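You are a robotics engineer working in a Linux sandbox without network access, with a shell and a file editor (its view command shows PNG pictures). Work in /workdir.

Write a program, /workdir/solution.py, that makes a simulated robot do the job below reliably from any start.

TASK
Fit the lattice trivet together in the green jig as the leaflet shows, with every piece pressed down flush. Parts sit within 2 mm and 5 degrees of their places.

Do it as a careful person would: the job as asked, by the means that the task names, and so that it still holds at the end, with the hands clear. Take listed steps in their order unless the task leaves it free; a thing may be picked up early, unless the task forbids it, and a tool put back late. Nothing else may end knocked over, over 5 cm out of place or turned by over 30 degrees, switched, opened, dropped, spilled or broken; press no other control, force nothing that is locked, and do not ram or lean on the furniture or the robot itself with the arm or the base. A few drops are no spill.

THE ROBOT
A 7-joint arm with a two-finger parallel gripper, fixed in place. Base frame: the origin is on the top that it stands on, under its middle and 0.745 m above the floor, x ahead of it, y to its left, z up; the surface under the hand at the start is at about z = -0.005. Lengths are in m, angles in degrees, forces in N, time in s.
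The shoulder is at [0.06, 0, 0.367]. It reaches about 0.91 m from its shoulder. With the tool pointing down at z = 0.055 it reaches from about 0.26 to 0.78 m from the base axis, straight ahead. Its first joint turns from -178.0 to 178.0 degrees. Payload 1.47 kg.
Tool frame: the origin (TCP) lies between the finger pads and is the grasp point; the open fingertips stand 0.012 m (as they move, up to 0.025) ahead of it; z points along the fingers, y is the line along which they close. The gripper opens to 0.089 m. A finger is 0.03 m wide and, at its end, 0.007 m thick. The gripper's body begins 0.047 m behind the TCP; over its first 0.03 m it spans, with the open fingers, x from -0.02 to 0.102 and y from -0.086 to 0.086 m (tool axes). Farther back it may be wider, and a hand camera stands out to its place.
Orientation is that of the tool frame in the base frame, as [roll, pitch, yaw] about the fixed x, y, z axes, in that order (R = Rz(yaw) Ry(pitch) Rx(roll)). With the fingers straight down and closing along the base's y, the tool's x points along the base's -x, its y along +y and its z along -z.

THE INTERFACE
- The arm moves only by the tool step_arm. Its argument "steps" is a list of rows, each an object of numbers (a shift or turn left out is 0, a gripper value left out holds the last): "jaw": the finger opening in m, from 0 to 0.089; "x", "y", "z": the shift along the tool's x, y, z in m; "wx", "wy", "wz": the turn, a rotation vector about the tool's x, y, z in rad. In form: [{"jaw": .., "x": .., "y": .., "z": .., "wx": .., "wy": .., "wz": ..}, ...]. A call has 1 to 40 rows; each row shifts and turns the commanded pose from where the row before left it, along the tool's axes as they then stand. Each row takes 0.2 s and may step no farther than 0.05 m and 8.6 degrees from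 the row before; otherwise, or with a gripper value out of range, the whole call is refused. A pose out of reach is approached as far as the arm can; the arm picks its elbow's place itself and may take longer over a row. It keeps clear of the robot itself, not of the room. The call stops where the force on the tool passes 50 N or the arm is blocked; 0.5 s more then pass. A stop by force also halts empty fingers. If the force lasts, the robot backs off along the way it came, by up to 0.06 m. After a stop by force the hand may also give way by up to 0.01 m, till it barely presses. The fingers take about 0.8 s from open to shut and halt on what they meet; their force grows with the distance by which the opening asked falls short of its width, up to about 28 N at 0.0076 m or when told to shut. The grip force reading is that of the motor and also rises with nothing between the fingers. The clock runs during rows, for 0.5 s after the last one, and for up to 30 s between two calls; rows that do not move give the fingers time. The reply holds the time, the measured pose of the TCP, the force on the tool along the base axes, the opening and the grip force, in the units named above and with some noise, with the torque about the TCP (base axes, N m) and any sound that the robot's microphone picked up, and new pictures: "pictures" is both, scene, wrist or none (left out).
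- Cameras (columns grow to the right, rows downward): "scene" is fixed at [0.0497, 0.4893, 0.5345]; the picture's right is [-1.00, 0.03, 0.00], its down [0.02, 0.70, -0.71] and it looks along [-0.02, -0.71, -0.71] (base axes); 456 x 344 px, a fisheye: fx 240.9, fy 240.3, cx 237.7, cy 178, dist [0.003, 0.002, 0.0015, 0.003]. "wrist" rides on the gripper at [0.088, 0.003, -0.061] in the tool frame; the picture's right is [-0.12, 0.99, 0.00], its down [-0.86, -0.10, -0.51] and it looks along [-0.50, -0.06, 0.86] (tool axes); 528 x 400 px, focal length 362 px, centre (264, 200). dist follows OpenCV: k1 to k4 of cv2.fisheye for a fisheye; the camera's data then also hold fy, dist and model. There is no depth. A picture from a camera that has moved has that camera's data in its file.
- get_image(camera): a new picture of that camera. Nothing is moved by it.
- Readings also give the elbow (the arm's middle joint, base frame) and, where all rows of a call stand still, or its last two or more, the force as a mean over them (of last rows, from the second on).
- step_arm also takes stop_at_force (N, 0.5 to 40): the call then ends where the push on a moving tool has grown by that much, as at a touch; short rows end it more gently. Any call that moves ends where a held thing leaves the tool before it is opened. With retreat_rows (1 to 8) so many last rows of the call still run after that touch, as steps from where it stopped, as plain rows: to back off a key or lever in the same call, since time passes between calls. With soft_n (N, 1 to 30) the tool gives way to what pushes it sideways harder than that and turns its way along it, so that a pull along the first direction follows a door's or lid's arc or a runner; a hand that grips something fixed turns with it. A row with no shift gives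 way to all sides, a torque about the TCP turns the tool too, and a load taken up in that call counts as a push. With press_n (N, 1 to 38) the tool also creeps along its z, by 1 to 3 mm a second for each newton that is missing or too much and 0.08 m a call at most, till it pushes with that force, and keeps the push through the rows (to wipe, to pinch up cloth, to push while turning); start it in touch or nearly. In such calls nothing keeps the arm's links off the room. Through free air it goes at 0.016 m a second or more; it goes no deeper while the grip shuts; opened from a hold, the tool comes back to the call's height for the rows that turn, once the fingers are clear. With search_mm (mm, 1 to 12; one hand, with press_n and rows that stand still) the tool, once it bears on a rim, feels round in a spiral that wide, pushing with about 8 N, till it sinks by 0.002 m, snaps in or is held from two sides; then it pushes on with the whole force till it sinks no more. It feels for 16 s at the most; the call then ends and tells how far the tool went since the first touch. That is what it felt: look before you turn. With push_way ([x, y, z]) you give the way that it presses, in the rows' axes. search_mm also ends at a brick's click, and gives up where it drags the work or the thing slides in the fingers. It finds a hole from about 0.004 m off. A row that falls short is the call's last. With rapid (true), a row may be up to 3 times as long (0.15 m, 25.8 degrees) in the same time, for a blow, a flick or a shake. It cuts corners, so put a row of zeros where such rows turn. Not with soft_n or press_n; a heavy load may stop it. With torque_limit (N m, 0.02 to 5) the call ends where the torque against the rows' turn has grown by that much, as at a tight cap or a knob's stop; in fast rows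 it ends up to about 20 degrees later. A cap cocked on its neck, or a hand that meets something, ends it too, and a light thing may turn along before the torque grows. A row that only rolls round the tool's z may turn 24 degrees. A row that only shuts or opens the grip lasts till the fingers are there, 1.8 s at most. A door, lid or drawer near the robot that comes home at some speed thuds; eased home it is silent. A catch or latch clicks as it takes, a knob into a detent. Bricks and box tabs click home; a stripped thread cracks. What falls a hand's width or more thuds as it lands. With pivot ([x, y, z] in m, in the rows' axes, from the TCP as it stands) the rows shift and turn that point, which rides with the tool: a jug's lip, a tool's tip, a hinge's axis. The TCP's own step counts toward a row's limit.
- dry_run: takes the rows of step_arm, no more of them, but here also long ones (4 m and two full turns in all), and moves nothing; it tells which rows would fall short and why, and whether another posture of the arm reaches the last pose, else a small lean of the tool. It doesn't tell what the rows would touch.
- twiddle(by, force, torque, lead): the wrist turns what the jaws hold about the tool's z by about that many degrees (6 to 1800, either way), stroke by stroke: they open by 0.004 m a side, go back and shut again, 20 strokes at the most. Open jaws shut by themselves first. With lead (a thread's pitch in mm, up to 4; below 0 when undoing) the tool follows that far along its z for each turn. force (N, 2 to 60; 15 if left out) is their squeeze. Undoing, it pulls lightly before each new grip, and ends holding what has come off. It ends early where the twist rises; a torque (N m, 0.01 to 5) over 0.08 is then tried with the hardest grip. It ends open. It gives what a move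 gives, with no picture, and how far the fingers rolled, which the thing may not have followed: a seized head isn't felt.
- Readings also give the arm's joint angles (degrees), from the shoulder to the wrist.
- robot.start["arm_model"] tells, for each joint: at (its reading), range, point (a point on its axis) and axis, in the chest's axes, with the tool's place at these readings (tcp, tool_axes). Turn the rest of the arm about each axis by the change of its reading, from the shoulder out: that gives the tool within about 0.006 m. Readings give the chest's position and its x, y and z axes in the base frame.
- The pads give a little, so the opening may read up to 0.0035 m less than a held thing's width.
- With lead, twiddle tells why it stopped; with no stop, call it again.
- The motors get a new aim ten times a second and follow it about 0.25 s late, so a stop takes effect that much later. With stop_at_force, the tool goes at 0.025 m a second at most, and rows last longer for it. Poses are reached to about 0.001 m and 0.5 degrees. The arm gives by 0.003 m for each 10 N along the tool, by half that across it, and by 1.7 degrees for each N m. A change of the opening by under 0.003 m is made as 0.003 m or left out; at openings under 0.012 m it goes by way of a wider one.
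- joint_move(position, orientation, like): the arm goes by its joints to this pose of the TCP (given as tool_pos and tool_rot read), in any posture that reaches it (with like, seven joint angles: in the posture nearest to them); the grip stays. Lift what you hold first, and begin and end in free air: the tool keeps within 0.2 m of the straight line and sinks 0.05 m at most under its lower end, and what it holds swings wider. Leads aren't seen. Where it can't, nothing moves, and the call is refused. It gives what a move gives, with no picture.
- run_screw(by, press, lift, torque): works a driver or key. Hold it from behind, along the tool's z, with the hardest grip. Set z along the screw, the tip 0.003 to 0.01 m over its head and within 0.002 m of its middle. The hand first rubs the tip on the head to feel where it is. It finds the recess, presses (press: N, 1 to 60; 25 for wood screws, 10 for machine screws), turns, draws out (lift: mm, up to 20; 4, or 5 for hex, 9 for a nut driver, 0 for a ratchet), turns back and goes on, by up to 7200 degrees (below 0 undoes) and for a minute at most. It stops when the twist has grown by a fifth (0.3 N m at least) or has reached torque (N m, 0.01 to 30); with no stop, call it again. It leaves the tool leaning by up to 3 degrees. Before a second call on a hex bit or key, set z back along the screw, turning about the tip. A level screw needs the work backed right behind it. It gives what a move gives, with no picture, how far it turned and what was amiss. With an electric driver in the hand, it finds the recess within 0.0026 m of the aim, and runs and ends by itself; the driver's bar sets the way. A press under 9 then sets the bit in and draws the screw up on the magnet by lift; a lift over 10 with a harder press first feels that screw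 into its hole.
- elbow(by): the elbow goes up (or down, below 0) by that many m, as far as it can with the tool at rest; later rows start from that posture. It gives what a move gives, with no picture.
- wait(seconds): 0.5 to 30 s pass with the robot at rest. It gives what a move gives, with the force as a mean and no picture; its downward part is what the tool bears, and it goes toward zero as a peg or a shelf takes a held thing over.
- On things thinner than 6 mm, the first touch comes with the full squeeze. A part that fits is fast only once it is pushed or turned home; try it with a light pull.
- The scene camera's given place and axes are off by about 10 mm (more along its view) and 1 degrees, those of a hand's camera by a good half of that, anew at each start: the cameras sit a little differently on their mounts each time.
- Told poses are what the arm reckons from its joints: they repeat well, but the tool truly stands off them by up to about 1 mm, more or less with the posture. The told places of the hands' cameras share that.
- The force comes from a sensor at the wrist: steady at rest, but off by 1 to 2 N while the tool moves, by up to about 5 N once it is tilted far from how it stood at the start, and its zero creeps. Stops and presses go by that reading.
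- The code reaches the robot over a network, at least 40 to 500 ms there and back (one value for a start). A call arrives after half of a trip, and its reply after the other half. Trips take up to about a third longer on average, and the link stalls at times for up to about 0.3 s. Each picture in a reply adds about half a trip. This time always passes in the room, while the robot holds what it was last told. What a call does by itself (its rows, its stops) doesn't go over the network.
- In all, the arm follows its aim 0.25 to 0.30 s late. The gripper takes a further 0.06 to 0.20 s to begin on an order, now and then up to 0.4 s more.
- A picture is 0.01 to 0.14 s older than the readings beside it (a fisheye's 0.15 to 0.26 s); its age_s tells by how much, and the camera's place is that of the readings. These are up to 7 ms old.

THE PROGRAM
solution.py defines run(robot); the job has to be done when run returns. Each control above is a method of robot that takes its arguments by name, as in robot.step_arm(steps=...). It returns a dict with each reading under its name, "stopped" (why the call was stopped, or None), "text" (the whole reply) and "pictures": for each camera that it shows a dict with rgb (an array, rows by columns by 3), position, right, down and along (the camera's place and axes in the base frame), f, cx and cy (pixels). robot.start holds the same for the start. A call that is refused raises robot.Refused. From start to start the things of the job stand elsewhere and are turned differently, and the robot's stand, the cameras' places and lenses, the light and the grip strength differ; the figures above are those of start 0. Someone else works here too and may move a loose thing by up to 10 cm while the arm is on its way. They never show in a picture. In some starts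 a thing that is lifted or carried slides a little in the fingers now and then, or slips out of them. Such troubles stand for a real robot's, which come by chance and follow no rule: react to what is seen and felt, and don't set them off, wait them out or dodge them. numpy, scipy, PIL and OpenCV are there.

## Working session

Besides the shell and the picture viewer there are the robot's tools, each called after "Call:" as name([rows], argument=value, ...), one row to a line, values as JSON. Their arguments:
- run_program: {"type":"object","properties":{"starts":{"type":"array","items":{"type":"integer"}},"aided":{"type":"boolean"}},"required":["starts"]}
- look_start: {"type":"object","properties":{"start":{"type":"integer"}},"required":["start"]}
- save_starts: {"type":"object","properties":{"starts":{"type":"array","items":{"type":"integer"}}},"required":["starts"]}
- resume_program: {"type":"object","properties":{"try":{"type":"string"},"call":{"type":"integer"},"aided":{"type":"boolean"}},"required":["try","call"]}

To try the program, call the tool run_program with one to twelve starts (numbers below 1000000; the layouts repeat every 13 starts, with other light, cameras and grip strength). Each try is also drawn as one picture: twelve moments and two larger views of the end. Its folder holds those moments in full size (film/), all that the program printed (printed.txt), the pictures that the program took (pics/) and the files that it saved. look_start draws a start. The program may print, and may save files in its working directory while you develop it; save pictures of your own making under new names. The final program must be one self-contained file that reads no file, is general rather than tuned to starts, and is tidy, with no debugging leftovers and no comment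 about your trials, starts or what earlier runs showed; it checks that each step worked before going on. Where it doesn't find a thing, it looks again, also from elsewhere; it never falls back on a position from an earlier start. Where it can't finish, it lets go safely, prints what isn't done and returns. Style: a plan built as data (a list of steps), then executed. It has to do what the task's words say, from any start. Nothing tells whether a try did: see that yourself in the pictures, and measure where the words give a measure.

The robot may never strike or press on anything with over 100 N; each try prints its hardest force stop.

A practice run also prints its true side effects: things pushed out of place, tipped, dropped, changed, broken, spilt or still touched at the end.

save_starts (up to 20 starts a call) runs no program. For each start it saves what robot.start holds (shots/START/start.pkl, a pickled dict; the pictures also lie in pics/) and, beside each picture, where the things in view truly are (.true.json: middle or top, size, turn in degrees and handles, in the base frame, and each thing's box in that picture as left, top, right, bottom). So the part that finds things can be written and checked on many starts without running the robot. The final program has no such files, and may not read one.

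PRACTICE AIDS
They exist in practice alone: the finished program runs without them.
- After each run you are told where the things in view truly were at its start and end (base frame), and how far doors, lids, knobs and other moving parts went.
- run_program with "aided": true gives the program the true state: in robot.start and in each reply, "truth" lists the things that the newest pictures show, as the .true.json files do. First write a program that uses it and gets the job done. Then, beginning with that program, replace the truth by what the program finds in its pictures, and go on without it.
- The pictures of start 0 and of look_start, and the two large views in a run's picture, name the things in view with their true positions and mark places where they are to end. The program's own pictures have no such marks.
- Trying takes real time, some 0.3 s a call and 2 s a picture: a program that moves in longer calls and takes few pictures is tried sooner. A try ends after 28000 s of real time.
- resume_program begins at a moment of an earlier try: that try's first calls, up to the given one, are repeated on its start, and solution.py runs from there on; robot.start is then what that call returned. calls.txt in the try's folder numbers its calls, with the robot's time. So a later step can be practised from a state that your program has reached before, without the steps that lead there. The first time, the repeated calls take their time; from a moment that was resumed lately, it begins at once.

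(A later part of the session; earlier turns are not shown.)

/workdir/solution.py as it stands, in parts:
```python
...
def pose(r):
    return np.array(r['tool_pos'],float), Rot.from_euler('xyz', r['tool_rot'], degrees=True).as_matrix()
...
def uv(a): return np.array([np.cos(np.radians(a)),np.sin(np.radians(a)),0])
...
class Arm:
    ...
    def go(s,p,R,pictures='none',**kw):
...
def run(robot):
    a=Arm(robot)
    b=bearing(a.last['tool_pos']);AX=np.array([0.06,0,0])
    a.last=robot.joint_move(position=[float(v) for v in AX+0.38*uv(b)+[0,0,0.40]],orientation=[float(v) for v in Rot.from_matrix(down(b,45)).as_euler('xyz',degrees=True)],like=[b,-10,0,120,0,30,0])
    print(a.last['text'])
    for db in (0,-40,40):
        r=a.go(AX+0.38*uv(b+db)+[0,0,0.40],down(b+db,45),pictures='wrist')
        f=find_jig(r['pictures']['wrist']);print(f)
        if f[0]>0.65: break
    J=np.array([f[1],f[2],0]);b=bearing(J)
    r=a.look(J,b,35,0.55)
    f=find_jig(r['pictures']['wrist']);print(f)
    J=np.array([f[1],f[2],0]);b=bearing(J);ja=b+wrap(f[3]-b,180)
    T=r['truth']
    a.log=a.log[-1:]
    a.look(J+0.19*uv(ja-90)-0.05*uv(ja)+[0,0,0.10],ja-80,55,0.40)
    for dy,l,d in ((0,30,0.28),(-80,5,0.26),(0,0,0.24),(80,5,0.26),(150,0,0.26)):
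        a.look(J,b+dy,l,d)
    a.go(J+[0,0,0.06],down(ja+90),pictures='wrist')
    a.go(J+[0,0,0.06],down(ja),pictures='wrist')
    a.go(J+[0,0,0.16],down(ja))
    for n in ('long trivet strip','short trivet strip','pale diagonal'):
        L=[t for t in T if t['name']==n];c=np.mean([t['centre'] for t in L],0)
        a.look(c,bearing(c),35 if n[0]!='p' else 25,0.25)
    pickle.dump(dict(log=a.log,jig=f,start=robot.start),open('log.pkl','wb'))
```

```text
go [ 0.4028 -0.4108  0.1383] err [ 0.12 -0.08  0.14] [ 0.3   0.1  -0.14] None [-66.1, 28.9, 16.8, 113.0, -12.2, 39.7, 9.3] [-0.3, 0.0, -0.1] 24.2
go [ 0.3986 -0.3474  0.1593] err [-0.36  0.16  0.12] [-0.11 -0.2   0.06] None [-85.3, 21.7, 38.4, 125.9, -14.5, 36.6, -66.0] [0.1, -0.3, 0.0] 27.2
go [ 0.3431 -0.3228  0.1547] err [ 0.41 -0.49 -0.17] [-0.3   0.4  -0.14] None [-105.0, 18.0, 55.0, 136.0, -24.6, 36.2, -129.9] [0.0, -0.1, -0.1] 30.0
go [ 0.364 -0.38   0.06 ] err [ 0.1 -0.  -0.6] [ 0.3 -0.2  0. ] None [-85.6, 38.5, 32.6, 121.3, -40.7, 31.4, -107.7] [-0.1, -0.3, 0.1] 31.4
go [ 0.364 -0.38   0.06 ] err [-0.2 -0.1  0.5] [0.1 0.1 0.3] None [-68.8, 33.4, 16.0, 123.2, -20.1, 25.8, -31.7] [0.1, -0.1, 0.1] 34.8
go [ 0.364 -0.38   0.16 ] err [-0.6  0.5 -0.4] [-0.1  0.2 -0.2] None [-73.3, 19.0, 22.2, 124.6, -11.4, 38.0, -38.5] [0.3, 0.0, -0.1] 36.2
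go [ 0.6261 -0.4928  0.1629] err [ 0.68  0.03 -0.35] [-0.04 -0.3   0.06] None [-43.9, 49.4, 2.8, 87.1, -10.9, 9.0, 9.5] [-0.7, 0.6, -0.8] 38.6
go [ 0.5792 -0.2536  0.1629] err [-1.32 -0.34 -0.75] [-0.16  0.4  -0.06] None [-21.1, 25.6, -7.2, 132.6, -11.2, -13.6, 12.3] [-0.9, -0.3, -0.9] 40.8
go [ 0.1855 -0.3325  0.1676] err [ 0.7  -1.49  1.04] [ 0.18  0.2  -0.17] None [-7.7, -3.8, -43.7, 157.1, 98.5, -10.7, -81.8] [-0.5, 0.8, -0.7] 44.1

start 7: the program ran to its end; ended at 43 s after 15 calls; force stops 0; side effects: none; picture: runs/006_start7/film.png
truly, at the start (base frame, m): short trivet strip middle [0.572, 0.397, 0.011], turned -171.0 degrees; long trivet strip middle [0.816, 0.203, 0.011], turned 14.0 degrees; short trivet strip middle [0.578, 0.355, 0.011], turned -171.0 degrees; long trivet strip middle [0.826, 0.163, 0.011], turned 14.0 degrees; short trivet strip middle [0.584, 0.314, 0.011], turned -171.0 degrees; long trivet strip middle [0.837, 0.122, 0.011], turned 14.0 degrees; pale diagonal middle [0.318, 0.121, 0.011], turned 36.0 degrees; pale diagonal middle [0.342, 0.087, 0.011], turned 36.0 degrees; pale diagonal middle [0.367, 0.053, 0.011], turned 36.0 degrees; pale diagonal middle [0.391, 0.019, 0.011], turned 36.0 degrees; diagonal holder middle [0.355, 0.07, 0.001], turned -144.0 degrees; worn sleeve middle [0.248, -0.13, 0.03], turned -167.0 degrees; short strip holder middle [0.578, 0.355, 0.001], turned -171.0 degrees
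truly, at the end (base frame, m): short trivet strip middle [0.572, 0.397, 0.011], turned -171.0 degrees; long trivet strip middle [0.816, 0.203, 0.011], turned 14.0 degrees; short trivet strip middle [0.578, 0.355, 0.011], turned -171.0 degrees; long trivet strip middle [0.826, 0.163, 0.011], turned 14.0 degrees; short trivet strip middle [0.584, 0.314, 0.011], turned -171.0 degrees; long trivet strip middle [0.837, 0.122, 0.011], turned 14.0 degrees; pale diagonal middle [0.318, 0.121, 0.011], turned 36.0 degrees; pale diagonal middle [0.342, 0.087, 0.011], turned 36.0 degrees; pale diagonal middle [0.367, 0.053, 0.011], turned 36.0 degrees; pale diagonal middle [0.391, 0.019, 0.011], turned 36.0 degrees; diagonal holder middle [0.355, 0.07, 0.001], turned -144.0 degrees; worn sleeve middle [0.248, -0.13, 0.03], turned -167.0 degrees; short strip holder middle [0.578, 0.355, 0.001], turned -171.0 degrees; new sleeve middle [0.069, -0.273, 0.074], turned -140.0 degrees; leaflet middle [0.7, -0.143, 0.118], turned -144.0 degrees
5.2, 24.6]
ft_force: [-0.2, -0.2, 0.1]
torque: [0.03, -0.01, 0.02]
width: 0.0887
grip_force: 0.0
joint angles: [4.4, -52.9, 22.9, 163.0, 40.7, 25.9, -28.6]
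elbow: [-0.146, 0.0052, 0.582]
chest position: [0.0001, 0.0001, 0.3671]
chest axes: [[1.0, 0.0, 0.0], [0.0, 1.0, 0.0], [0.0, 0.0, 1.0]]
go [0.4059 0.1574 0.4   ] err [0.71 0.24 0.4 ] [-0.  -0.3 -0.1] None [4.1, -52.4, 22.9, 162.4, 40.3, 26.5, -28.4] [-0.2, -0.2, -0.2] 4.3
(0.817246675491333, np.float64(0.612000000000001), np.float64(0.06800000000000084), np.float64(40.0), 0.9)
go [0.5185 0.0753 0.4488] err [-0.11 -0.73 -0.83] [0.47 0.   0.18] None [-20.7, -30.6, 26.4, 136.6, 22.9, 37.6, -14.3] [0.0, -0.2, -0.2] 8.0
(0.8308095932006836, np.float64(0.616000000000001), np.float64(0.06800000000000084), np.float64(40.0), 0.9)
go [0.5757 0.0137 0.3554] err [-0.64 -0.53 -0.34] [-0.28  0.3   0.06] None [-72.9, -50.6, 81.5, 141.0, 16.2, 13.6, 46.5] [0.1, 0.0, 0.2] 12.0
go [0.5667 0.0737 0.1853] err [0.08 0.6  0.74] [-0.14 -0.    0.06] None [-167.4, -12.1, 174.2, 143.7, -9.3, -5.8, 9.9] [0.1, -0.1, -0.3] 14.7
go [0.6343 0.046  0.17  ] err [-0.04  0.82 -0.83] [ 0.01 -0.2  -0.13] None [-144.0, -35.7, 145.5, 102.4, 19.8, 47.8, 66.4] [-0.1, 0.3, -0.5] 18.1
go [0.6459 0.0823 0.1496] err [-0.09 -0.32  0.18] [-0.2  -0.1  -0.33] None [-143.6, -41.4, 145.7, 96.5, 28.2, 51.2, -16.6] [0.3, -0.2, -0.1] 21.4
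go [0.6063 0.095  0.17  ] err [-0.6  -0.37 -0.03] [-0.02 -0.    0.17] None [-142.0, -31.3, 146.8, 107.7, 29.4, 48.1, -98.3] [-0.2, -0.1, -0.1] 24.6
go [0.5738 0.0739 0.1671] err [0.51 0.23 0.12] [-0.1   0.1  -0.03] None [-144.9, -24.9, 151.6, 115.9, 17.2, 43.2, -160.8] [0.0, 0.4, -0.2] 27.6
go [0.616 0.068 0.06 ] err [ 0.3 -0.7 -0.2] [ 0.1 -0.2  0. ] None [-146.7, -46.4, 151.6, 104.1, 33.6, 38.1, -144.7] [-0.2, -0.2, -0.3] 29.4
go [0.616 0.068 0.06 ] err [-0.   0.1  0.6] [-0.1 -0.   0.1] None [-134.0, -53.8, 136.0, 102.5, 51.1, 46.0, -64.3] [0.1, -0.2, -0.2] 33.0
go [0.616 0.068 0.16 ] err [-0.4  0.1 -0.8] [-0.1 -0.   0. ] None [-128.4, -43.4, 127.4, 104.0, 42.0, 54.4, -59.6] [0.0, 0.2, -0.2] 34.6
go [0.7643 0.1606 0.1615] err [-0.5   0.11 -0.42] [0.44 0.   0.23] None [-133.1, -55.1, 139.8, 89.3, 75.9, 21.9, -48.3] [0.2, -0.2, -0.3] 36.8
go [0.5215 0.3297 0.1615] err [-0.07 -0.21  0.58] [-0.26  0.   -0.21] None [-102.6, -31.4, 145.0, 120.8, 103.8, 7.5, -84.5] [0.1, -0.3, 0.0] 39.4
go [0.3189 0.0727 0.1698] err [ 0.23 -0.08 -0.24] [0.17 0.   0.06] None [22.2, -15.5, 7.7, 162.9, 150.1, -9.6, -134.7] [-0.1, -0.3, -0.4] 42.5

start 8: the program ran to its end; ended at 40 s after 15 calls; force stops 0; side effects: none; picture: runs/006_start8/film.png
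truly, at the start (base frame, m): short trivet strip middle [0.731, -0.035, 0.014], turned 171.0 degrees; long trivet strip middle [0.776, -0.272, 0.014], turned -11.0 degrees; short trivet strip middle [0.715, -0.078, 0.014], turned 171.0 degrees; long trivet strip middle [0.767, -0.315, 0.014], turned -11.0 degrees; short trivet strip middle [0.709, -0.121, 0.014], turned 171.0 degrees; long trivet strip middle [0.758, -0.358, 0.014], turned -11.0 degrees; pale diagonal middle [0.277, -0.113, 0.014], turned -14.0 degrees; pale diagonal middle [0.266, -0.156, 0.014], turned -14.0 degrees; pale diagonal middle [0.256, -0.199, 0.014], turned -14.0 degrees; pale diagonal middle [0.245, -0.242, 0.014], turned -14.0 degrees; diagonal holder middle [0.261, -0.177, 0.004], turned 166.0 degrees; short strip holder middle [0.715, -0.078, 0.004], turned 171.0 degrees; leaflet middle [0.455, -0.529, 0.122], turned -173.0 degrees
truly, at the end (base frame, m): short trivet strip middle [0.731, -0.035, 0.014], turned 171.0 degrees; long trivet strip middle [0.776, -0.272, 0.014], turned -11.0 degrees; short trivet strip middle [0.715, -0.078, 0.014], turned 171.0 degrees; long trivet strip middle [0.767, -0.315, 0.014], turned -11.0 degrees; short trivet strip middle [0.709, -0.121, 0.014], turned 171.0 degrees; long trivet strip middle [0.758, -0.358, 0.014], turned -11.0 degrees; pale diagonal middle [0.277, -0.113, 0.014], turned -14.0 degrees; pale diagonal middle [0.266, -0.156, 0.014], turned -14.0 degrees; pale diagonal middle [0.256, -0.199, 0.014], turned -14.0 degrees; pale diagonal middle [0.245, -0.242, 0.014], turned -14.0 degrees; diagonal holder middle [0.261, -0.177, 0.004], turned 166.0 degrees; drum washer middle [-0.127, -0.292, 0.113], turned -173.0 degrees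; new sleeve middle [-0.127, -0.292, 0.074], turned -173.0 degrees; leaflet middle [0.455, -0.529, 0.122], turned -173.0 degrees
 -0.2, 0.0]
torque: [-0.04, -0.03, -0.01]
width: 0.0887
grip_force: 0.0
joint angles: [-4.2, -52.2, -20.9, 163.2, -37.4, 24.9, 26.1]
elbow: [-0.142, -0.004, 0.5851]
chest position: [0.0001, -0.0, 0.3669]
chest axes: [[1.0, 0.0, 0.0], [0.0, 1.0, 0.0], [0.0, 0.0, 1.0]]
go [ 0.4118 -0.1437  0.4   ] err [ 0.03  0.03 -0.1 ] [ 0.02 -0.   -0.02] None [-4.3, -52.2, -20.9, 163.2, -37.4, 24.9, 26.2] [0.1, -0.2, 0.1] 4.2
(0.8581422567367554, np.float64(0.5160000000000009), np.float64(-0.3079999999999995), np.float64(5.0), 0.97)
go [ 0.466  -0.2611  0.4528] err [ 0.09 -0.6   0.5 ] [ 0.05 -0.2   0.22] None [3.1, -27.6, -31.1, 132.3, -26.6, 39.0, 20.8] [0.6, -0.3, 0.5] 7.6
(0.8571211695671082, np.float64(0.5160000000000009), np.float64(-0.3039999999999995), np.float64(5.0), 0.97)
go [ 0.4485 -0.3415  0.3644] err [ 0.08 -0.09 -0.29] [ 0.15  0.   -0.17] None [-26.6, -10.2, -6.3, 136.8, -81.1, 34.5, 105.4] [0.2, 0.1, 0.0] 11.5
go [ 0.4877 -0.2797  0.1872] err [ 0.46  0.24 -0.3 ] [-0.05  0.2  -0.08] None [-46.5, 12.9, 5.0, 139.6, -51.4, -3.9, 43.7] [0.2, 0.1, -0.1] 13.7
go [ 0.505  -0.3391  0.1675] err [-1.11 -0.7   0.14] [-0.11 -0.    0.11] None [-40.8, 27.9, 5.3, 107.4, -10.6, 44.3, 85.3] [0.2, 0.0, -0.1] 17.0
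go [ 0.5516 -0.3235  0.1467] err [ 0.17 -0.03 -0.06] [ 0.1   0.1  -0.19] None [-52.7, 37.7, 22.7, 98.3, -18.4, 47.6, 11.8] [0.1, 0.0, -0.2] 20.0
go [ 0.5383 -0.2748  0.1675] err [ 0.17 -0.02  0.64] [ 0.1  -0.2   0.01] None [-71.2, 35.6, 44.6, 108.4, -26.9, 47.1, -60.0] [0.1, 0.0, -0.2] 23.1
go [ 0.4898 -0.2601  0.1636] err [ 0.53 -0.04 -0.64] [-0.1   0.2  -0.09] None [-85.2, 35.3, 57.9, 118.2, -40.2, 49.0, -120.1] [0.3, 0.0, 0.1] 25.9
go [ 0.516 -0.304  0.06 ] err [-0.   0.1  0.2] [-0.1 -0.1  0.2] None [-71.3, 50.4, 40.9, 105.9, -48.1, 42.6, -97.9] [0.0, 0.0, 0.0] 27.3
go [ 0.516 -0.304  0.06 ] err [ 0.3 -0.4 -0.1] [ 0.2 -0.1 -0.2] None [-57.9, 43.8, 25.3, 107.2, -30.1, 35.9, -19.1] [0.2, 0.0, -0.2] 30.6
go [ 0.516 -0.304  0.16 ] err [-0.6  1.   0.1] [-0.3 -0.   0.3] None [-63.3, 31.6, 32.7, 109.1, -23.6, 45.9, -22.5] [0.2, -0.1, -0.1] 32.0
go [ 0.7215 -0.2906  0.1673] err [-0.47 -0.14  0.58] [-0.08  0.1  -0.18] None [-33.1, 44.6, 8.2, 95.2, -28.7, 6.1, 22.4] [0.0, -0.2, 0.2] 34.2
go [ 0.6676 -0.0682  0.1673] err [0.6  0.96 1.18] [ 0.29 -0.1  -0.13] None [-8.2, 29.0, -3.5, 122.9, -32.3, -7.9, 29.3] [0.0, -0.3, 0.0] 36.2
go [ 0.2454 -0.1587  0.1739] err [-0.13  1.58 -1.64] [-0.01  0.2   0.23] None [95.4, 28.1, -164.3, 177.1, -109.7, -20.0, 87.2] [0.2, 0.1, 0.3] 40.4

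start 9: the program crashed; ended at 0 s after 1 calls; force stops 0; side effects: none; picture: runs/006_start9/film.png
truly, at the start (base frame, m): short trivet strip middle [0.694, -0.119, 0.014], turned 168.0 degrees; long trivet strip middle [0.699, -0.373, 0.014], turned -9.0 degrees; short trivet strip middle [0.685, -0.161, 0.014], turned 168.0 degrees; long trivet strip middle [0.692, -0.415, 0.014], turned -9.0 degrees; short trivet strip middle [0.67, -0.202, 0.014], turned 168.0 degrees; long trivet strip middle [0.685, -0.458, 0.014], turned -9.0 degrees; pale diagonal middle [0.247, -0.228, 0.014], turned -38.0 degrees; diagonal holder middle [0.208, -0.279, 0.004], turned 142.0 degrees
truly, at the end (base frame, m): short trivet strip middle [0.694, -0.119, 0.014], turned 168.0 degrees; long trivet strip middle [0.699, -0.373, 0.014], turned -9.0 degrees; short trivet strip middle [0.685, -0.161, 0.014], turned 168.0 degrees; long trivet strip middle [0.692, -0.415, 0.014], turned -9.0 degrees; short trivet strip middle [0.67, -0.202, 0.014], turned 168.0 degrees; long trivet strip middle [0.685, -0.458, 0.014], turned -9.0 degrees; pale diagonal middle [0.247, -0.228, 0.014], turned -38.0 degrees; diagonal holder middle [0.208, -0.279, 0.004], turned 142.0 degrees
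Traceback (most recent call last):
  File "solution.py", line 72, in run
    a.last=robot.joint_move(position=[float(v) for v in AX+0.38*uv(b)+[0,0,0.40]],orientation=[float(v) for v in Rot.from_matrix(down(b,45)).as_euler('xyz',degrees=True)],like=[b,-10,0,120,0,30,0])
           ~~~~~~~~~~~~~~~~^^^^^^^^^^^^^^^^^^^^^^^^^^^^^^^^^^^^^^^^^^^^^^^^^^^^^^^^^^^^^^^^^^^^^^^^^^^^^^^^^^^^^^^^^^^^^^^^^^^^^^^^^^^^^^^^^^^^^^^^^^^^^^^^^^^^^^^^^^^^^^^^^^^^^^^^^^^^^^^^^^^^^^^^^^
Refused: it found no way there; nothing moved

start 10: the program crashed; ended at 0 s after 1 calls; force stops 0; side effects: none; picture: runs/006_start10/film.png
truly, at the start (base frame, m): short trivet strip middle [0.612, -0.088, 0.016], turned -150.0 degrees; long trivet strip middle [0.764, -0.341, 0.016], turned -6.0 degrees; short trivet strip middle [0.635, -0.129, 0.016], turned -150.0 degrees; long trivet strip middle [0.759, -0.387, 0.016], turned -6.0 degrees; short trivet strip middle [0.658, -0.169, 0.016], turned -150.0 degrees; long trivet strip middle [0.755, -0.433, 0.016], turned -6.0 degrees; pale diagonal middle [0.317, -0.115, 0.016], turned -4.0 degrees; pale diagonal middle [0.314, -0.161, 0.016], turned -3.0 degrees; pale diagonal middle [0.31, -0.207, 0.016], turned -4.0 degrees; pale diagonal middle [0.307, -0.253, 0.016], turned -4.0 degrees; worn sleeve middle [0.052, -0.276, 0.033], turned -126.0 degrees; diagonal holder middle [0.312, -0.184, 0.005], turned 176.0 degrees; leaflet middle [0.386, -0.545, 0.12], turned 176.0 degrees
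truly, at the end (base frame, m): short trivet strip middle [0.612, -0.088, 0.016], turned -150.0 degrees; long trivet strip middle [0.764, -0.341, 0.016], turned -6.0 degrees; short trivet strip middle [0.635, -0.129, 0.016], turned -150.0 degrees; long trivet strip middle [0.759, -0.387, 0.016], turned -6.0 degrees; short trivet strip middle [0.658, -0.169, 0.016], turned -150.0 degrees; long trivet strip middle [0.755, -0.433, 0.016], turned -6.0 degrees; pale diagonal middle [0.317, -0.115, 0.016], turned -4.0 degrees; pale diagonal middle [0.314, -0.161, 0.016], turned -3.0 degrees; pale diagonal middle [0.31, -0.207, 0.016], turned -4.0 degrees; pale diagonal middle [0.307, -0.253, 0.016], turned -4.0 degrees; worn sleeve middle [0.052, -0.276, 0.033], turned -126.0 degrees; diagonal holder middle [0.312, -0.184, 0.005], turned 176.0 degrees; leaflet middle [0.386, -0.545, 0.12], turned 176.0 degrees
Traceback (most recent call last):
  File "solution.py", line 72, in run
    a.last=robot.joint_move(position=[float(v) for v in AX+0.38*uv(b)+[0,0,0.40]],orientation=[float(v) for v in Rot.from_matrix(down(b,45)).as_euler('xyz',degrees=True)],like=[b,-10,0,120,0,30,0])
           ~~~~~~~~~~~~~~~~^^^^^^^^^^^^^^^^^^^^^^^^^^^^^^^^^^^^^^^^^^^^^^^^^^^^^^^^^^^^^^^^^^^^^^^^^^^^^^^^^^^^^^^^^^^^^^^^^^^^^^^^^^^^^^^^^^^^^^^^^^^^^^^^^^^^^^^^^^^^^^^^^^^^^^^^^^^^^^^^^^^^^^^^^^
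Refused: it found no way there; nothing moved

start 11: the program crashed; ended at 0 s after 1 calls; force stops 0; side effects: none; picture: runs/006_start11/film.png
truly, at the start (base frame, m): short trivet strip middle [0.69, -0.039, 0.015], turned 161.0 degrees; long trivet strip middle [0.732, -0.312, 0.015], turned 20.0 degrees; short trivet strip middle [0.675, -0.083, 0.015], turned 161.0 degrees; long trivet strip middle [0.748, -0.355, 0.015], turned 20.0 degrees; short trivet strip middle [0.652, -0.123, 0.015], turned 162.0 degrees; long trivet strip middle [0.764, -0.398, 0.015], turned 20.0 degrees; pale diagonal middle [0.263, -0.281, 0.015], turned 7.0 degrees; pale diagonal middle [0.269, -0.326, 0.015], turned 7.0 degrees; pale diagonal middle [0.275, -0.372, 0.015], turned 7.0 degrees; pale diagonal middle [0.28, -0.418, 0.015], turned 7.0 degrees; diagonal holder middle [0.272, -0.349, 0.004], turned -173.0 degrees; leaflet middle [0.469, -0.549, 0.123], turned -173.0 degrees; worn sleeve middle [0.059, -0.304, 0.032], turned -169.0 degrees
truly, at the end (base frame, m): short trivet strip middle [0.69, -0.039, 0.015], turned 161.0 degrees; long trivet strip middle [0.732, -0.312, 0.015], turned 20.0 degrees; short trivet strip middle [0.675, -0.083, 0.015], turned 161.0 degrees; long trivet strip middle [0.748, -0.355, 0.015], turned 20.0 degrees; short trivet strip middle [0.652, -0.123, 0.015], turned 162.0 degrees; long trivet strip middle [0.764, -0.398, 0.015], turned 20.0 degrees; pale diagonal middle [0.263, -0.281, 0.015], turned 7.0 degrees; pale diagonal middle [0.269, -0.326, 0.015], turned 7.0 degrees; pale diagonal middle [0.275, -0.372, 0.015], turned 7.0 degrees; pale diagonal middle [0.28, -0.418, 0.015], turned 7.0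 degrees; diagonal holder middle [0.272, -0.349, 0.004], turned -173.0 degrees; leaflet middle [0.469, -0.549, 0.123], turned -173.0 degrees; worn sleeve middle [0.059, -0.304, 0.032], turned -169.0 degrees
Traceback (most recent call last):
  File "solution.py", line 72, in run
    a.last=robot.joint_move(position=[float(v) for v in AX+0.38*uv(b)+[0,0,0.40]],orientation=[float(v) for v in Rot.from_matrix(down(b,45)).as_euler('xyz',degrees=True)],like=[b,-10,0,120,0,30,0])
           ~~~~~~~~~~~~~~~~^^^^^^^^^^^^^^^^^^^^^^^^^^^^^^^^^^^^^^^^^^^^^^^^^^^^^^^^^^^^^^^^^^^^^^^^^^^^^^^^^^^^^^^^^^^^^^^^^^^^^^^^^^^^^^^^^^^^^^^^^^^^^^^^^^^^^^^^^^^^^^^^^^^^^^^^^^^^^^^^^^^^^^^^^^
Refused: it found no way there; nothing moved

start 12: the program crashed; ended at 0 s after 1 calls; force stops 0; side effects: none; picture: runs/006_start12/film.png
truly, at the start (base frame, m): short trivet strip middle [0.745, 0.003, 0.013], turned 162.0 degrees; long trivet strip middle [0.743, -0.214, 0.013], turned 17.0 degrees; short trivet strip middle [0.731, -0.039, 0.013], turned 162.0 degrees; long trivet strip middle [0.756, -0.257, 0.013], turned 17.0 degrees; short trivet strip middle [0.717, -0.082, 0.013], turned 162.0 degrees; long trivet strip middle [0.769, -0.299, 0.013], turned 17.0 degrees; pale diagonal middle [0.27, -0.182, 0.013], turned -9.0 degrees; pale diagonal middle [0.263, -0.226, 0.013], turned -9.0 degrees; leaflet middle [0.45, -0.454, 0.124], turned -173.0 degrees; diagonal holder middle [0.274, -0.16, 0.002], turned 171.0 degrees
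truly, at the end (base frame, m): short trivet strip middle [0.745, 0.003, 0.013], turned 162.0 degrees; long trivet strip middle [0.743, -0.214, 0.013], turned 17.0 degrees; short trivet strip middle [0.731, -0.039, 0.013], turned 162.0 degrees; long trivet strip middle [0.756, -0.257, 0.013], turned 17.0 degrees; short trivet strip middle [0.717, -0.082, 0.013], turned 162.0 degrees; long trivet strip middle [0.769, -0.299, 0.013], turned 17.0 degrees; pale diagonal middle [0.27, -0.182, 0.013], turned -9.0 degrees; pale diagonal middle [0.263, -0.226, 0.013], turned -9.0 degrees; leaflet middle [0.45, -0.454, 0.124], turned -173.0 degrees; diagonal holder middle [0.274, -0.16, 0.002], turned 171.0 degrees
Traceback (most recent call last):
  File "solution.py", line 72, in run
    a.last=robot.joint_move(position=[float(v) for v in AX+0.38*uv(b)+[0,0,0.40]],orientation=[float(v) for v in Rot.from_matrix(down(b,45)).as_euler('xyz',degrees=True)],like=[b,-10,0,120,0,30,0])
           ~~~~~~~~~~~~~~~~^^^^^^^^^^^^^^^^^^^^^^^^^^^^^^^^^^^^^^^^^^^^^^^^^^^^^^^^^^^^^^^^^^^^^^^^^^^^^^^^^^^^^^^^^^^^^^^^^^^^^^^^^^^^^^^^^^^^^^^^^^^^^^^^^^^^^^^^^^^^^^^^^^^^^^^^^^^^^^^^^^^^^^^^^^
Refused: it found no way there; nothing moved
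```

```bash
cd /workdir; python3 - <<'EOF'
s=open('solution.py').read()
a=s.index("    a.last=robot.joint_move");b=s.index("    for db in (0,-40,40)")
s=s[:a]+'''    import sys; sys.stdout=open('out.txt','w')
    p,R=pose(a.last);a.go(AX+0.38*uv(b)+[0,0,0.36],R)
    j=a.last['joint angles'][6]
    a.last=robot.step_arm(steps=[dict(wz=float(-np.radians(j)/10))]*10)
    print(a.last['text'])
'''+s[b:]
open('solution.py','w').write(s)
EOF
```

```text
(no output)
```

Call:
run_program(starts=[2,9,10,11,12], aided=true)

```text
start 2: the program ran to its end; ended at 52 s after 16 calls; force stops 0; side effects: none; picture: runs/007_start2/film.png
truly, at the start (base frame, m): short trivet strip middle [0.691, -0.203, 0.014], turned 180.0 degrees; long trivet strip middle [0.622, -0.462, 0.014], turned 21.0 degrees; short trivet strip middle [0.691, -0.249, 0.014], turned 180.0 degrees; long trivet strip middle [0.638, -0.504, 0.014], turned 21.0 degrees; short trivet strip middle [0.69, -0.294, 0.014], turned 180.0 degrees; long trivet strip middle [0.654, -0.547, 0.014], turned 21.0 degrees; pale diagonal middle [0.163, -0.265, 0.014], turned 21.0 degrees; pale diagonal middle [0.179, -0.308, 0.014], turned 21.0 degrees; pale diagonal middle [0.195, -0.351, 0.014], turned 21.0 degrees; pale diagonal middle [0.211, -0.394, 0.014], turned 21.0 degrees; diagonal holder middle [0.187, -0.33, 0.002], turned -159.0 degrees; leaflet middle [0.233, -0.612, 0.126], turned 172.0 degrees
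truly, at the end (base frame, m): short trivet strip middle [0.691, -0.203, 0.014], turned 180.0 degrees; long trivet strip middle [0.622, -0.462, 0.014], turned 21.0 degrees; short trivet strip middle [0.691, -0.249, 0.014], turned 180.0 degrees; long trivet strip middle [0.638, -0.504, 0.014], turned 21.0 degrees; short trivet strip middle [0.69, -0.294, 0.014], turned 180.0 degrees; long trivet strip middle [0.654, -0.547, 0.014], turned 21.0 degrees; pale diagonal middle [0.163, -0.265, 0.014], turned 21.0 degrees; pale diagonal middle [0.179, -0.308, 0.014], turned 21.0 degrees; pale diagonal middle [0.195, -0.351, 0.014], turned 21.0 degrees; pale diagonal middle [0.211, -0.394, 0.014], turned 21.0 degrees; diagonal holder middle [0.187, -0.33, 0.002], turned -159.0 degrees; leaflet middle [0.233, -0.612, 0.126], turned 172.0 degrees

start 9: the program ran to its end; ended at 42 s after 16 calls; force stops 0; side effects: none; picture: runs/007_start9/film.png
truly, at the start (base frame, m): short trivet strip middle [0.694, -0.119, 0.014], turned 168.0 degrees; long trivet strip middle [0.699, -0.373, 0.014], turned -9.0 degrees; short trivet strip middle [0.685, -0.161, 0.014], turned 168.0 degrees; long trivet strip middle [0.692, -0.415, 0.014], turned -9.0 degrees; short trivet strip middle [0.67, -0.202, 0.014], turned 168.0 degrees; long trivet strip middle [0.685, -0.458, 0.014], turned -9.0 degrees; pale diagonal middle [0.247, -0.228, 0.014], turned -38.0 degrees; diagonal holder middle [0.208, -0.279, 0.004], turned 142.0 degrees
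truly, at the end (base frame, m): short trivet strip middle [0.694, -0.119, 0.014], turned 168.0 degrees; long trivet strip middle [0.699, -0.373, 0.014], turned -9.0 degrees; short trivet strip middle [0.685, -0.161, 0.014], turned 168.0 degrees; long trivet strip middle [0.692, -0.415, 0.014], turned -9.0 degrees; short trivet strip middle [0.67, -0.202, 0.014], turned 168.0 degrees; long trivet strip middle [0.685, -0.458, 0.014], turned -9.0 degrees; pale diagonal middle [0.247, -0.228, 0.014], turned -38.0 degrees; pale diagonal middle [0.221, -0.262, 0.014], turned -38.0 degrees; pale diagonal middle [0.195, -0.296, 0.014], turned -38.0 degrees; pale diagonal middle [0.168, -0.329, 0.014], turned 141.0 degrees; diagonal holder middle [0.208, -0.279, 0.004], turned 142.0 degrees; worn sleeve middle [0.048, -0.299, 0.033], turned -146.0 degrees; leaflet middle [0.35, -0.591, 0.123], turned 180.0 degrees; new sleeve middle [-0.183, -0.285, 0.078], turned -180.0 degrees

start 10: the program ran to its end; ended at 54 s after 16 calls; force stops 0; side effects: none; picture: runs/007_start10/film.png
truly, at the start (base frame, m): short trivet strip middle [0.612, -0.088, 0.016], turned -150.0 degrees; long trivet strip middle [0.764, -0.341, 0.016], turned -6.0 degrees; short trivet strip middle [0.635, -0.129, 0.016], turned -150.0 degrees; long trivet strip middle [0.759, -0.387, 0.016], turned -6.0 degrees; short trivet strip middle [0.658, -0.169, 0.016], turned -150.0 degrees; long trivet strip middle [0.755, -0.433, 0.016], turned -6.0 degrees; pale diagonal middle [0.317, -0.115, 0.016], turned -4.0 degrees; pale diagonal middle [0.314, -0.161, 0.016], turned -3.0 degrees; pale diagonal middle [0.31, -0.207, 0.016], turned -4.0 degrees; pale diagonal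 middle [0.307, -0.253, 0.016], turned -4.0 degrees; worn sleeve middle [0.052, -0.276, 0.033], turned -126.0 degrees; diagonal holder middle [0.312, -0.184, 0.005], turned 176.0 degrees; leaflet middle [0.386, -0.545, 0.12], turned 176.0 degrees
truly, at the end (base frame, m): short trivet strip middle [0.612, -0.088, 0.016], turned -150.0 degrees; long trivet strip middle [0.764, -0.341, 0.016], turned -6.0 degrees; short trivet strip middle [0.635, -0.129, 0.016], turned -150.0 degrees; long trivet strip middle [0.759, -0.387, 0.016], turned -6.0 degrees; short trivet strip middle [0.658, -0.169, 0.016], turned -150.0 degrees; long trivet strip middle [0.755, -0.433, 0.016], turned -6.0 degrees; pale diagonal middle [0.317, -0.115, 0.016], turned -4.0 degrees; pale diagonal middle [0.314, -0.161, 0.016], turned -3.0 degrees; pale diagonal middle [0.31, -0.207, 0.016], turned -4.0 degrees; pale diagonal middle [0.307, -0.253, 0.016], turned -4.0 degrees; diagonal holder middle [0.312, -0.184, 0.005], turned 176.0 degrees; worn sleeve middle [0.052, -0.276, 0.033], turned -126.0 degrees; short strip holder middle [0.635, -0.129, 0.005], turned -150.0 degrees; leaflet middle [0.386, -0.545, 0.12], turned 176.0 degrees

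start 11: the program ran to its end; ended at 47 s after 16 calls; force stops 0; side effects: none; picture: runs/007_start11/film.png
truly, at the start (base frame, m): short trivet strip middle [0.69, -0.039, 0.015], turned 161.0 degrees; long trivet strip middle [0.732, -0.312, 0.015], turned 20.0 degrees; short trivet strip middle [0.675, -0.083, 0.015], turned 161.0 degrees; long trivet strip middle [0.748, -0.355, 0.015], turned 20.0 degrees; short trivet strip middle [0.652, -0.123, 0.015], turned 162.0 degrees; long trivet strip middle [0.764, -0.398, 0.015], turned 20.0 degrees; pale diagonal middle [0.263, -0.281, 0.015], turned 7.0 degrees; pale diagonal middle [0.269, -0.326, 0.015], turned 7.0 degrees; pale diagonal middle [0.275, -0.372, 0.015], turned 7.0 degrees; pale diagonal middle [0.28, -0.418, 0.015], turned 7.0 degrees; diagonal holder middle [0.272, -0.349, 0.004], turned -173.0 degrees; leaflet middle [0.469, -0.549, 0.123], turned -173.0 degrees; worn sleeve middle [0.059, -0.304, 0.032], turned -169.0 degrees
truly, at the end (base frame, m): short trivet strip middle [0.69, -0.039, 0.015], turned 161.0 degrees; long trivet strip middle [0.732, -0.312, 0.015], turned 20.0 degrees; short trivet strip middle [0.675, -0.083, 0.015], turned 161.0 degrees; long trivet strip middle [0.748, -0.355, 0.015], turned 20.0 degrees; short trivet strip middle [0.652, -0.123, 0.015], turned 162.0 degrees; long trivet strip middle [0.764, -0.398, 0.015], turned 20.0 degrees; pale diagonal middle [0.263, -0.281, 0.015], turned 7.0 degrees; pale diagonal middle [0.269, -0.326, 0.015], turned 7.0 degrees; pale diagonal middle [0.275, -0.372, 0.015], turned 7.0 degrees; pale diagonal middle [0.28, -0.418, 0.015], turned 7.0 degrees; diagonal holder middle [0.272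, -0.349, 0.004], turned -173.0 degrees; worn sleeve middle [0.059, -0.304, 0.032], turned -169.0 degrees; leaflet middle [0.469, -0.549, 0.123], turned -173.0 degrees

start 12: the program ran to its end; ended at 46 s after 16 calls; force stops 0; side effects: none; picture: runs/007_start12/film.png
truly, at the start (base frame, m): short trivet strip middle [0.745, 0.003, 0.013], turned 162.0 degrees; long trivet strip middle [0.743, -0.214, 0.013], turned 17.0 degrees; short trivet strip middle [0.731, -0.039, 0.013], turned 162.0 degrees; long trivet strip middle [0.756, -0.257, 0.013], turned 17.0 degrees; short trivet strip middle [0.717, -0.082, 0.013], turned 162.0 degrees; long trivet strip middle [0.769, -0.299, 0.013], turned 17.0 degrees; pale diagonal middle [0.27, -0.182, 0.013], turned -9.0 degrees; pale diagonal middle [0.263, -0.226, 0.013], turned -9.0 degrees; leaflet middle [0.45, -0.454, 0.124], turned -173.0 degrees; diagonal holder middle [0.274, -0.16, 0.002], turned 171.0 degrees
truly, at the end (base frame, m): short trivet strip middle [0.745, 0.003, 0.013], turned 162.0 degrees; long trivet strip middle [0.743, -0.214, 0.013], turned 17.0 degrees; short trivet strip middle [0.731, -0.039, 0.013], turned 162.0 degrees; long trivet strip middle [0.756, -0.257, 0.013], turned 17.0 degrees; short trivet strip middle [0.717, -0.082, 0.013], turned 162.0 degrees; long trivet strip middle [0.769, -0.299, 0.013], turned 17.0 degrees; pale diagonal middle [0.285, -0.094, 0.013], turned -9.0 degrees; pale diagonal middle [0.277, -0.138, 0.013], turned -9.0 degrees; pale diagonal middle [0.27, -0.182, 0.013], turned -9.0 degrees; pale diagonal middle [0.263, -0.226, 0.013], turned -9.0 degrees; diagonal holder middle [0.274, -0.16, 0.002], turned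 171.0 degrees; leaflet middle [0.45, -0.454, 0.124], turned -173.0 degrees
```

```bash
cd /workdir; mkdir -p data; for s in 0 1 2 3 4 5 6 7 8 9 10 11 12; do cp $(ls runs/00[567]_start$s/log.pkl | tail -1) data/survey$s.pkl; done; python3 - <<'EOF'
import pickle,numpy as np,cv2
D=[pickle.load(open(f'data/survey{s}.pkl','rb')) for s in range(1,13)]
for k,n in ((1,'m'),(0,'m2')):
    ims=[d['log'][k]['pictures']['wrist']['rgb'] for d in D]
    m=np.vstack([np.hstack(ims[i*4:i*4+4]) for i in range(3)])
    cv2.imwrite(f'pics/{n}.png',m[:,:,::-1])
EOF
```

```text
(no output)
```

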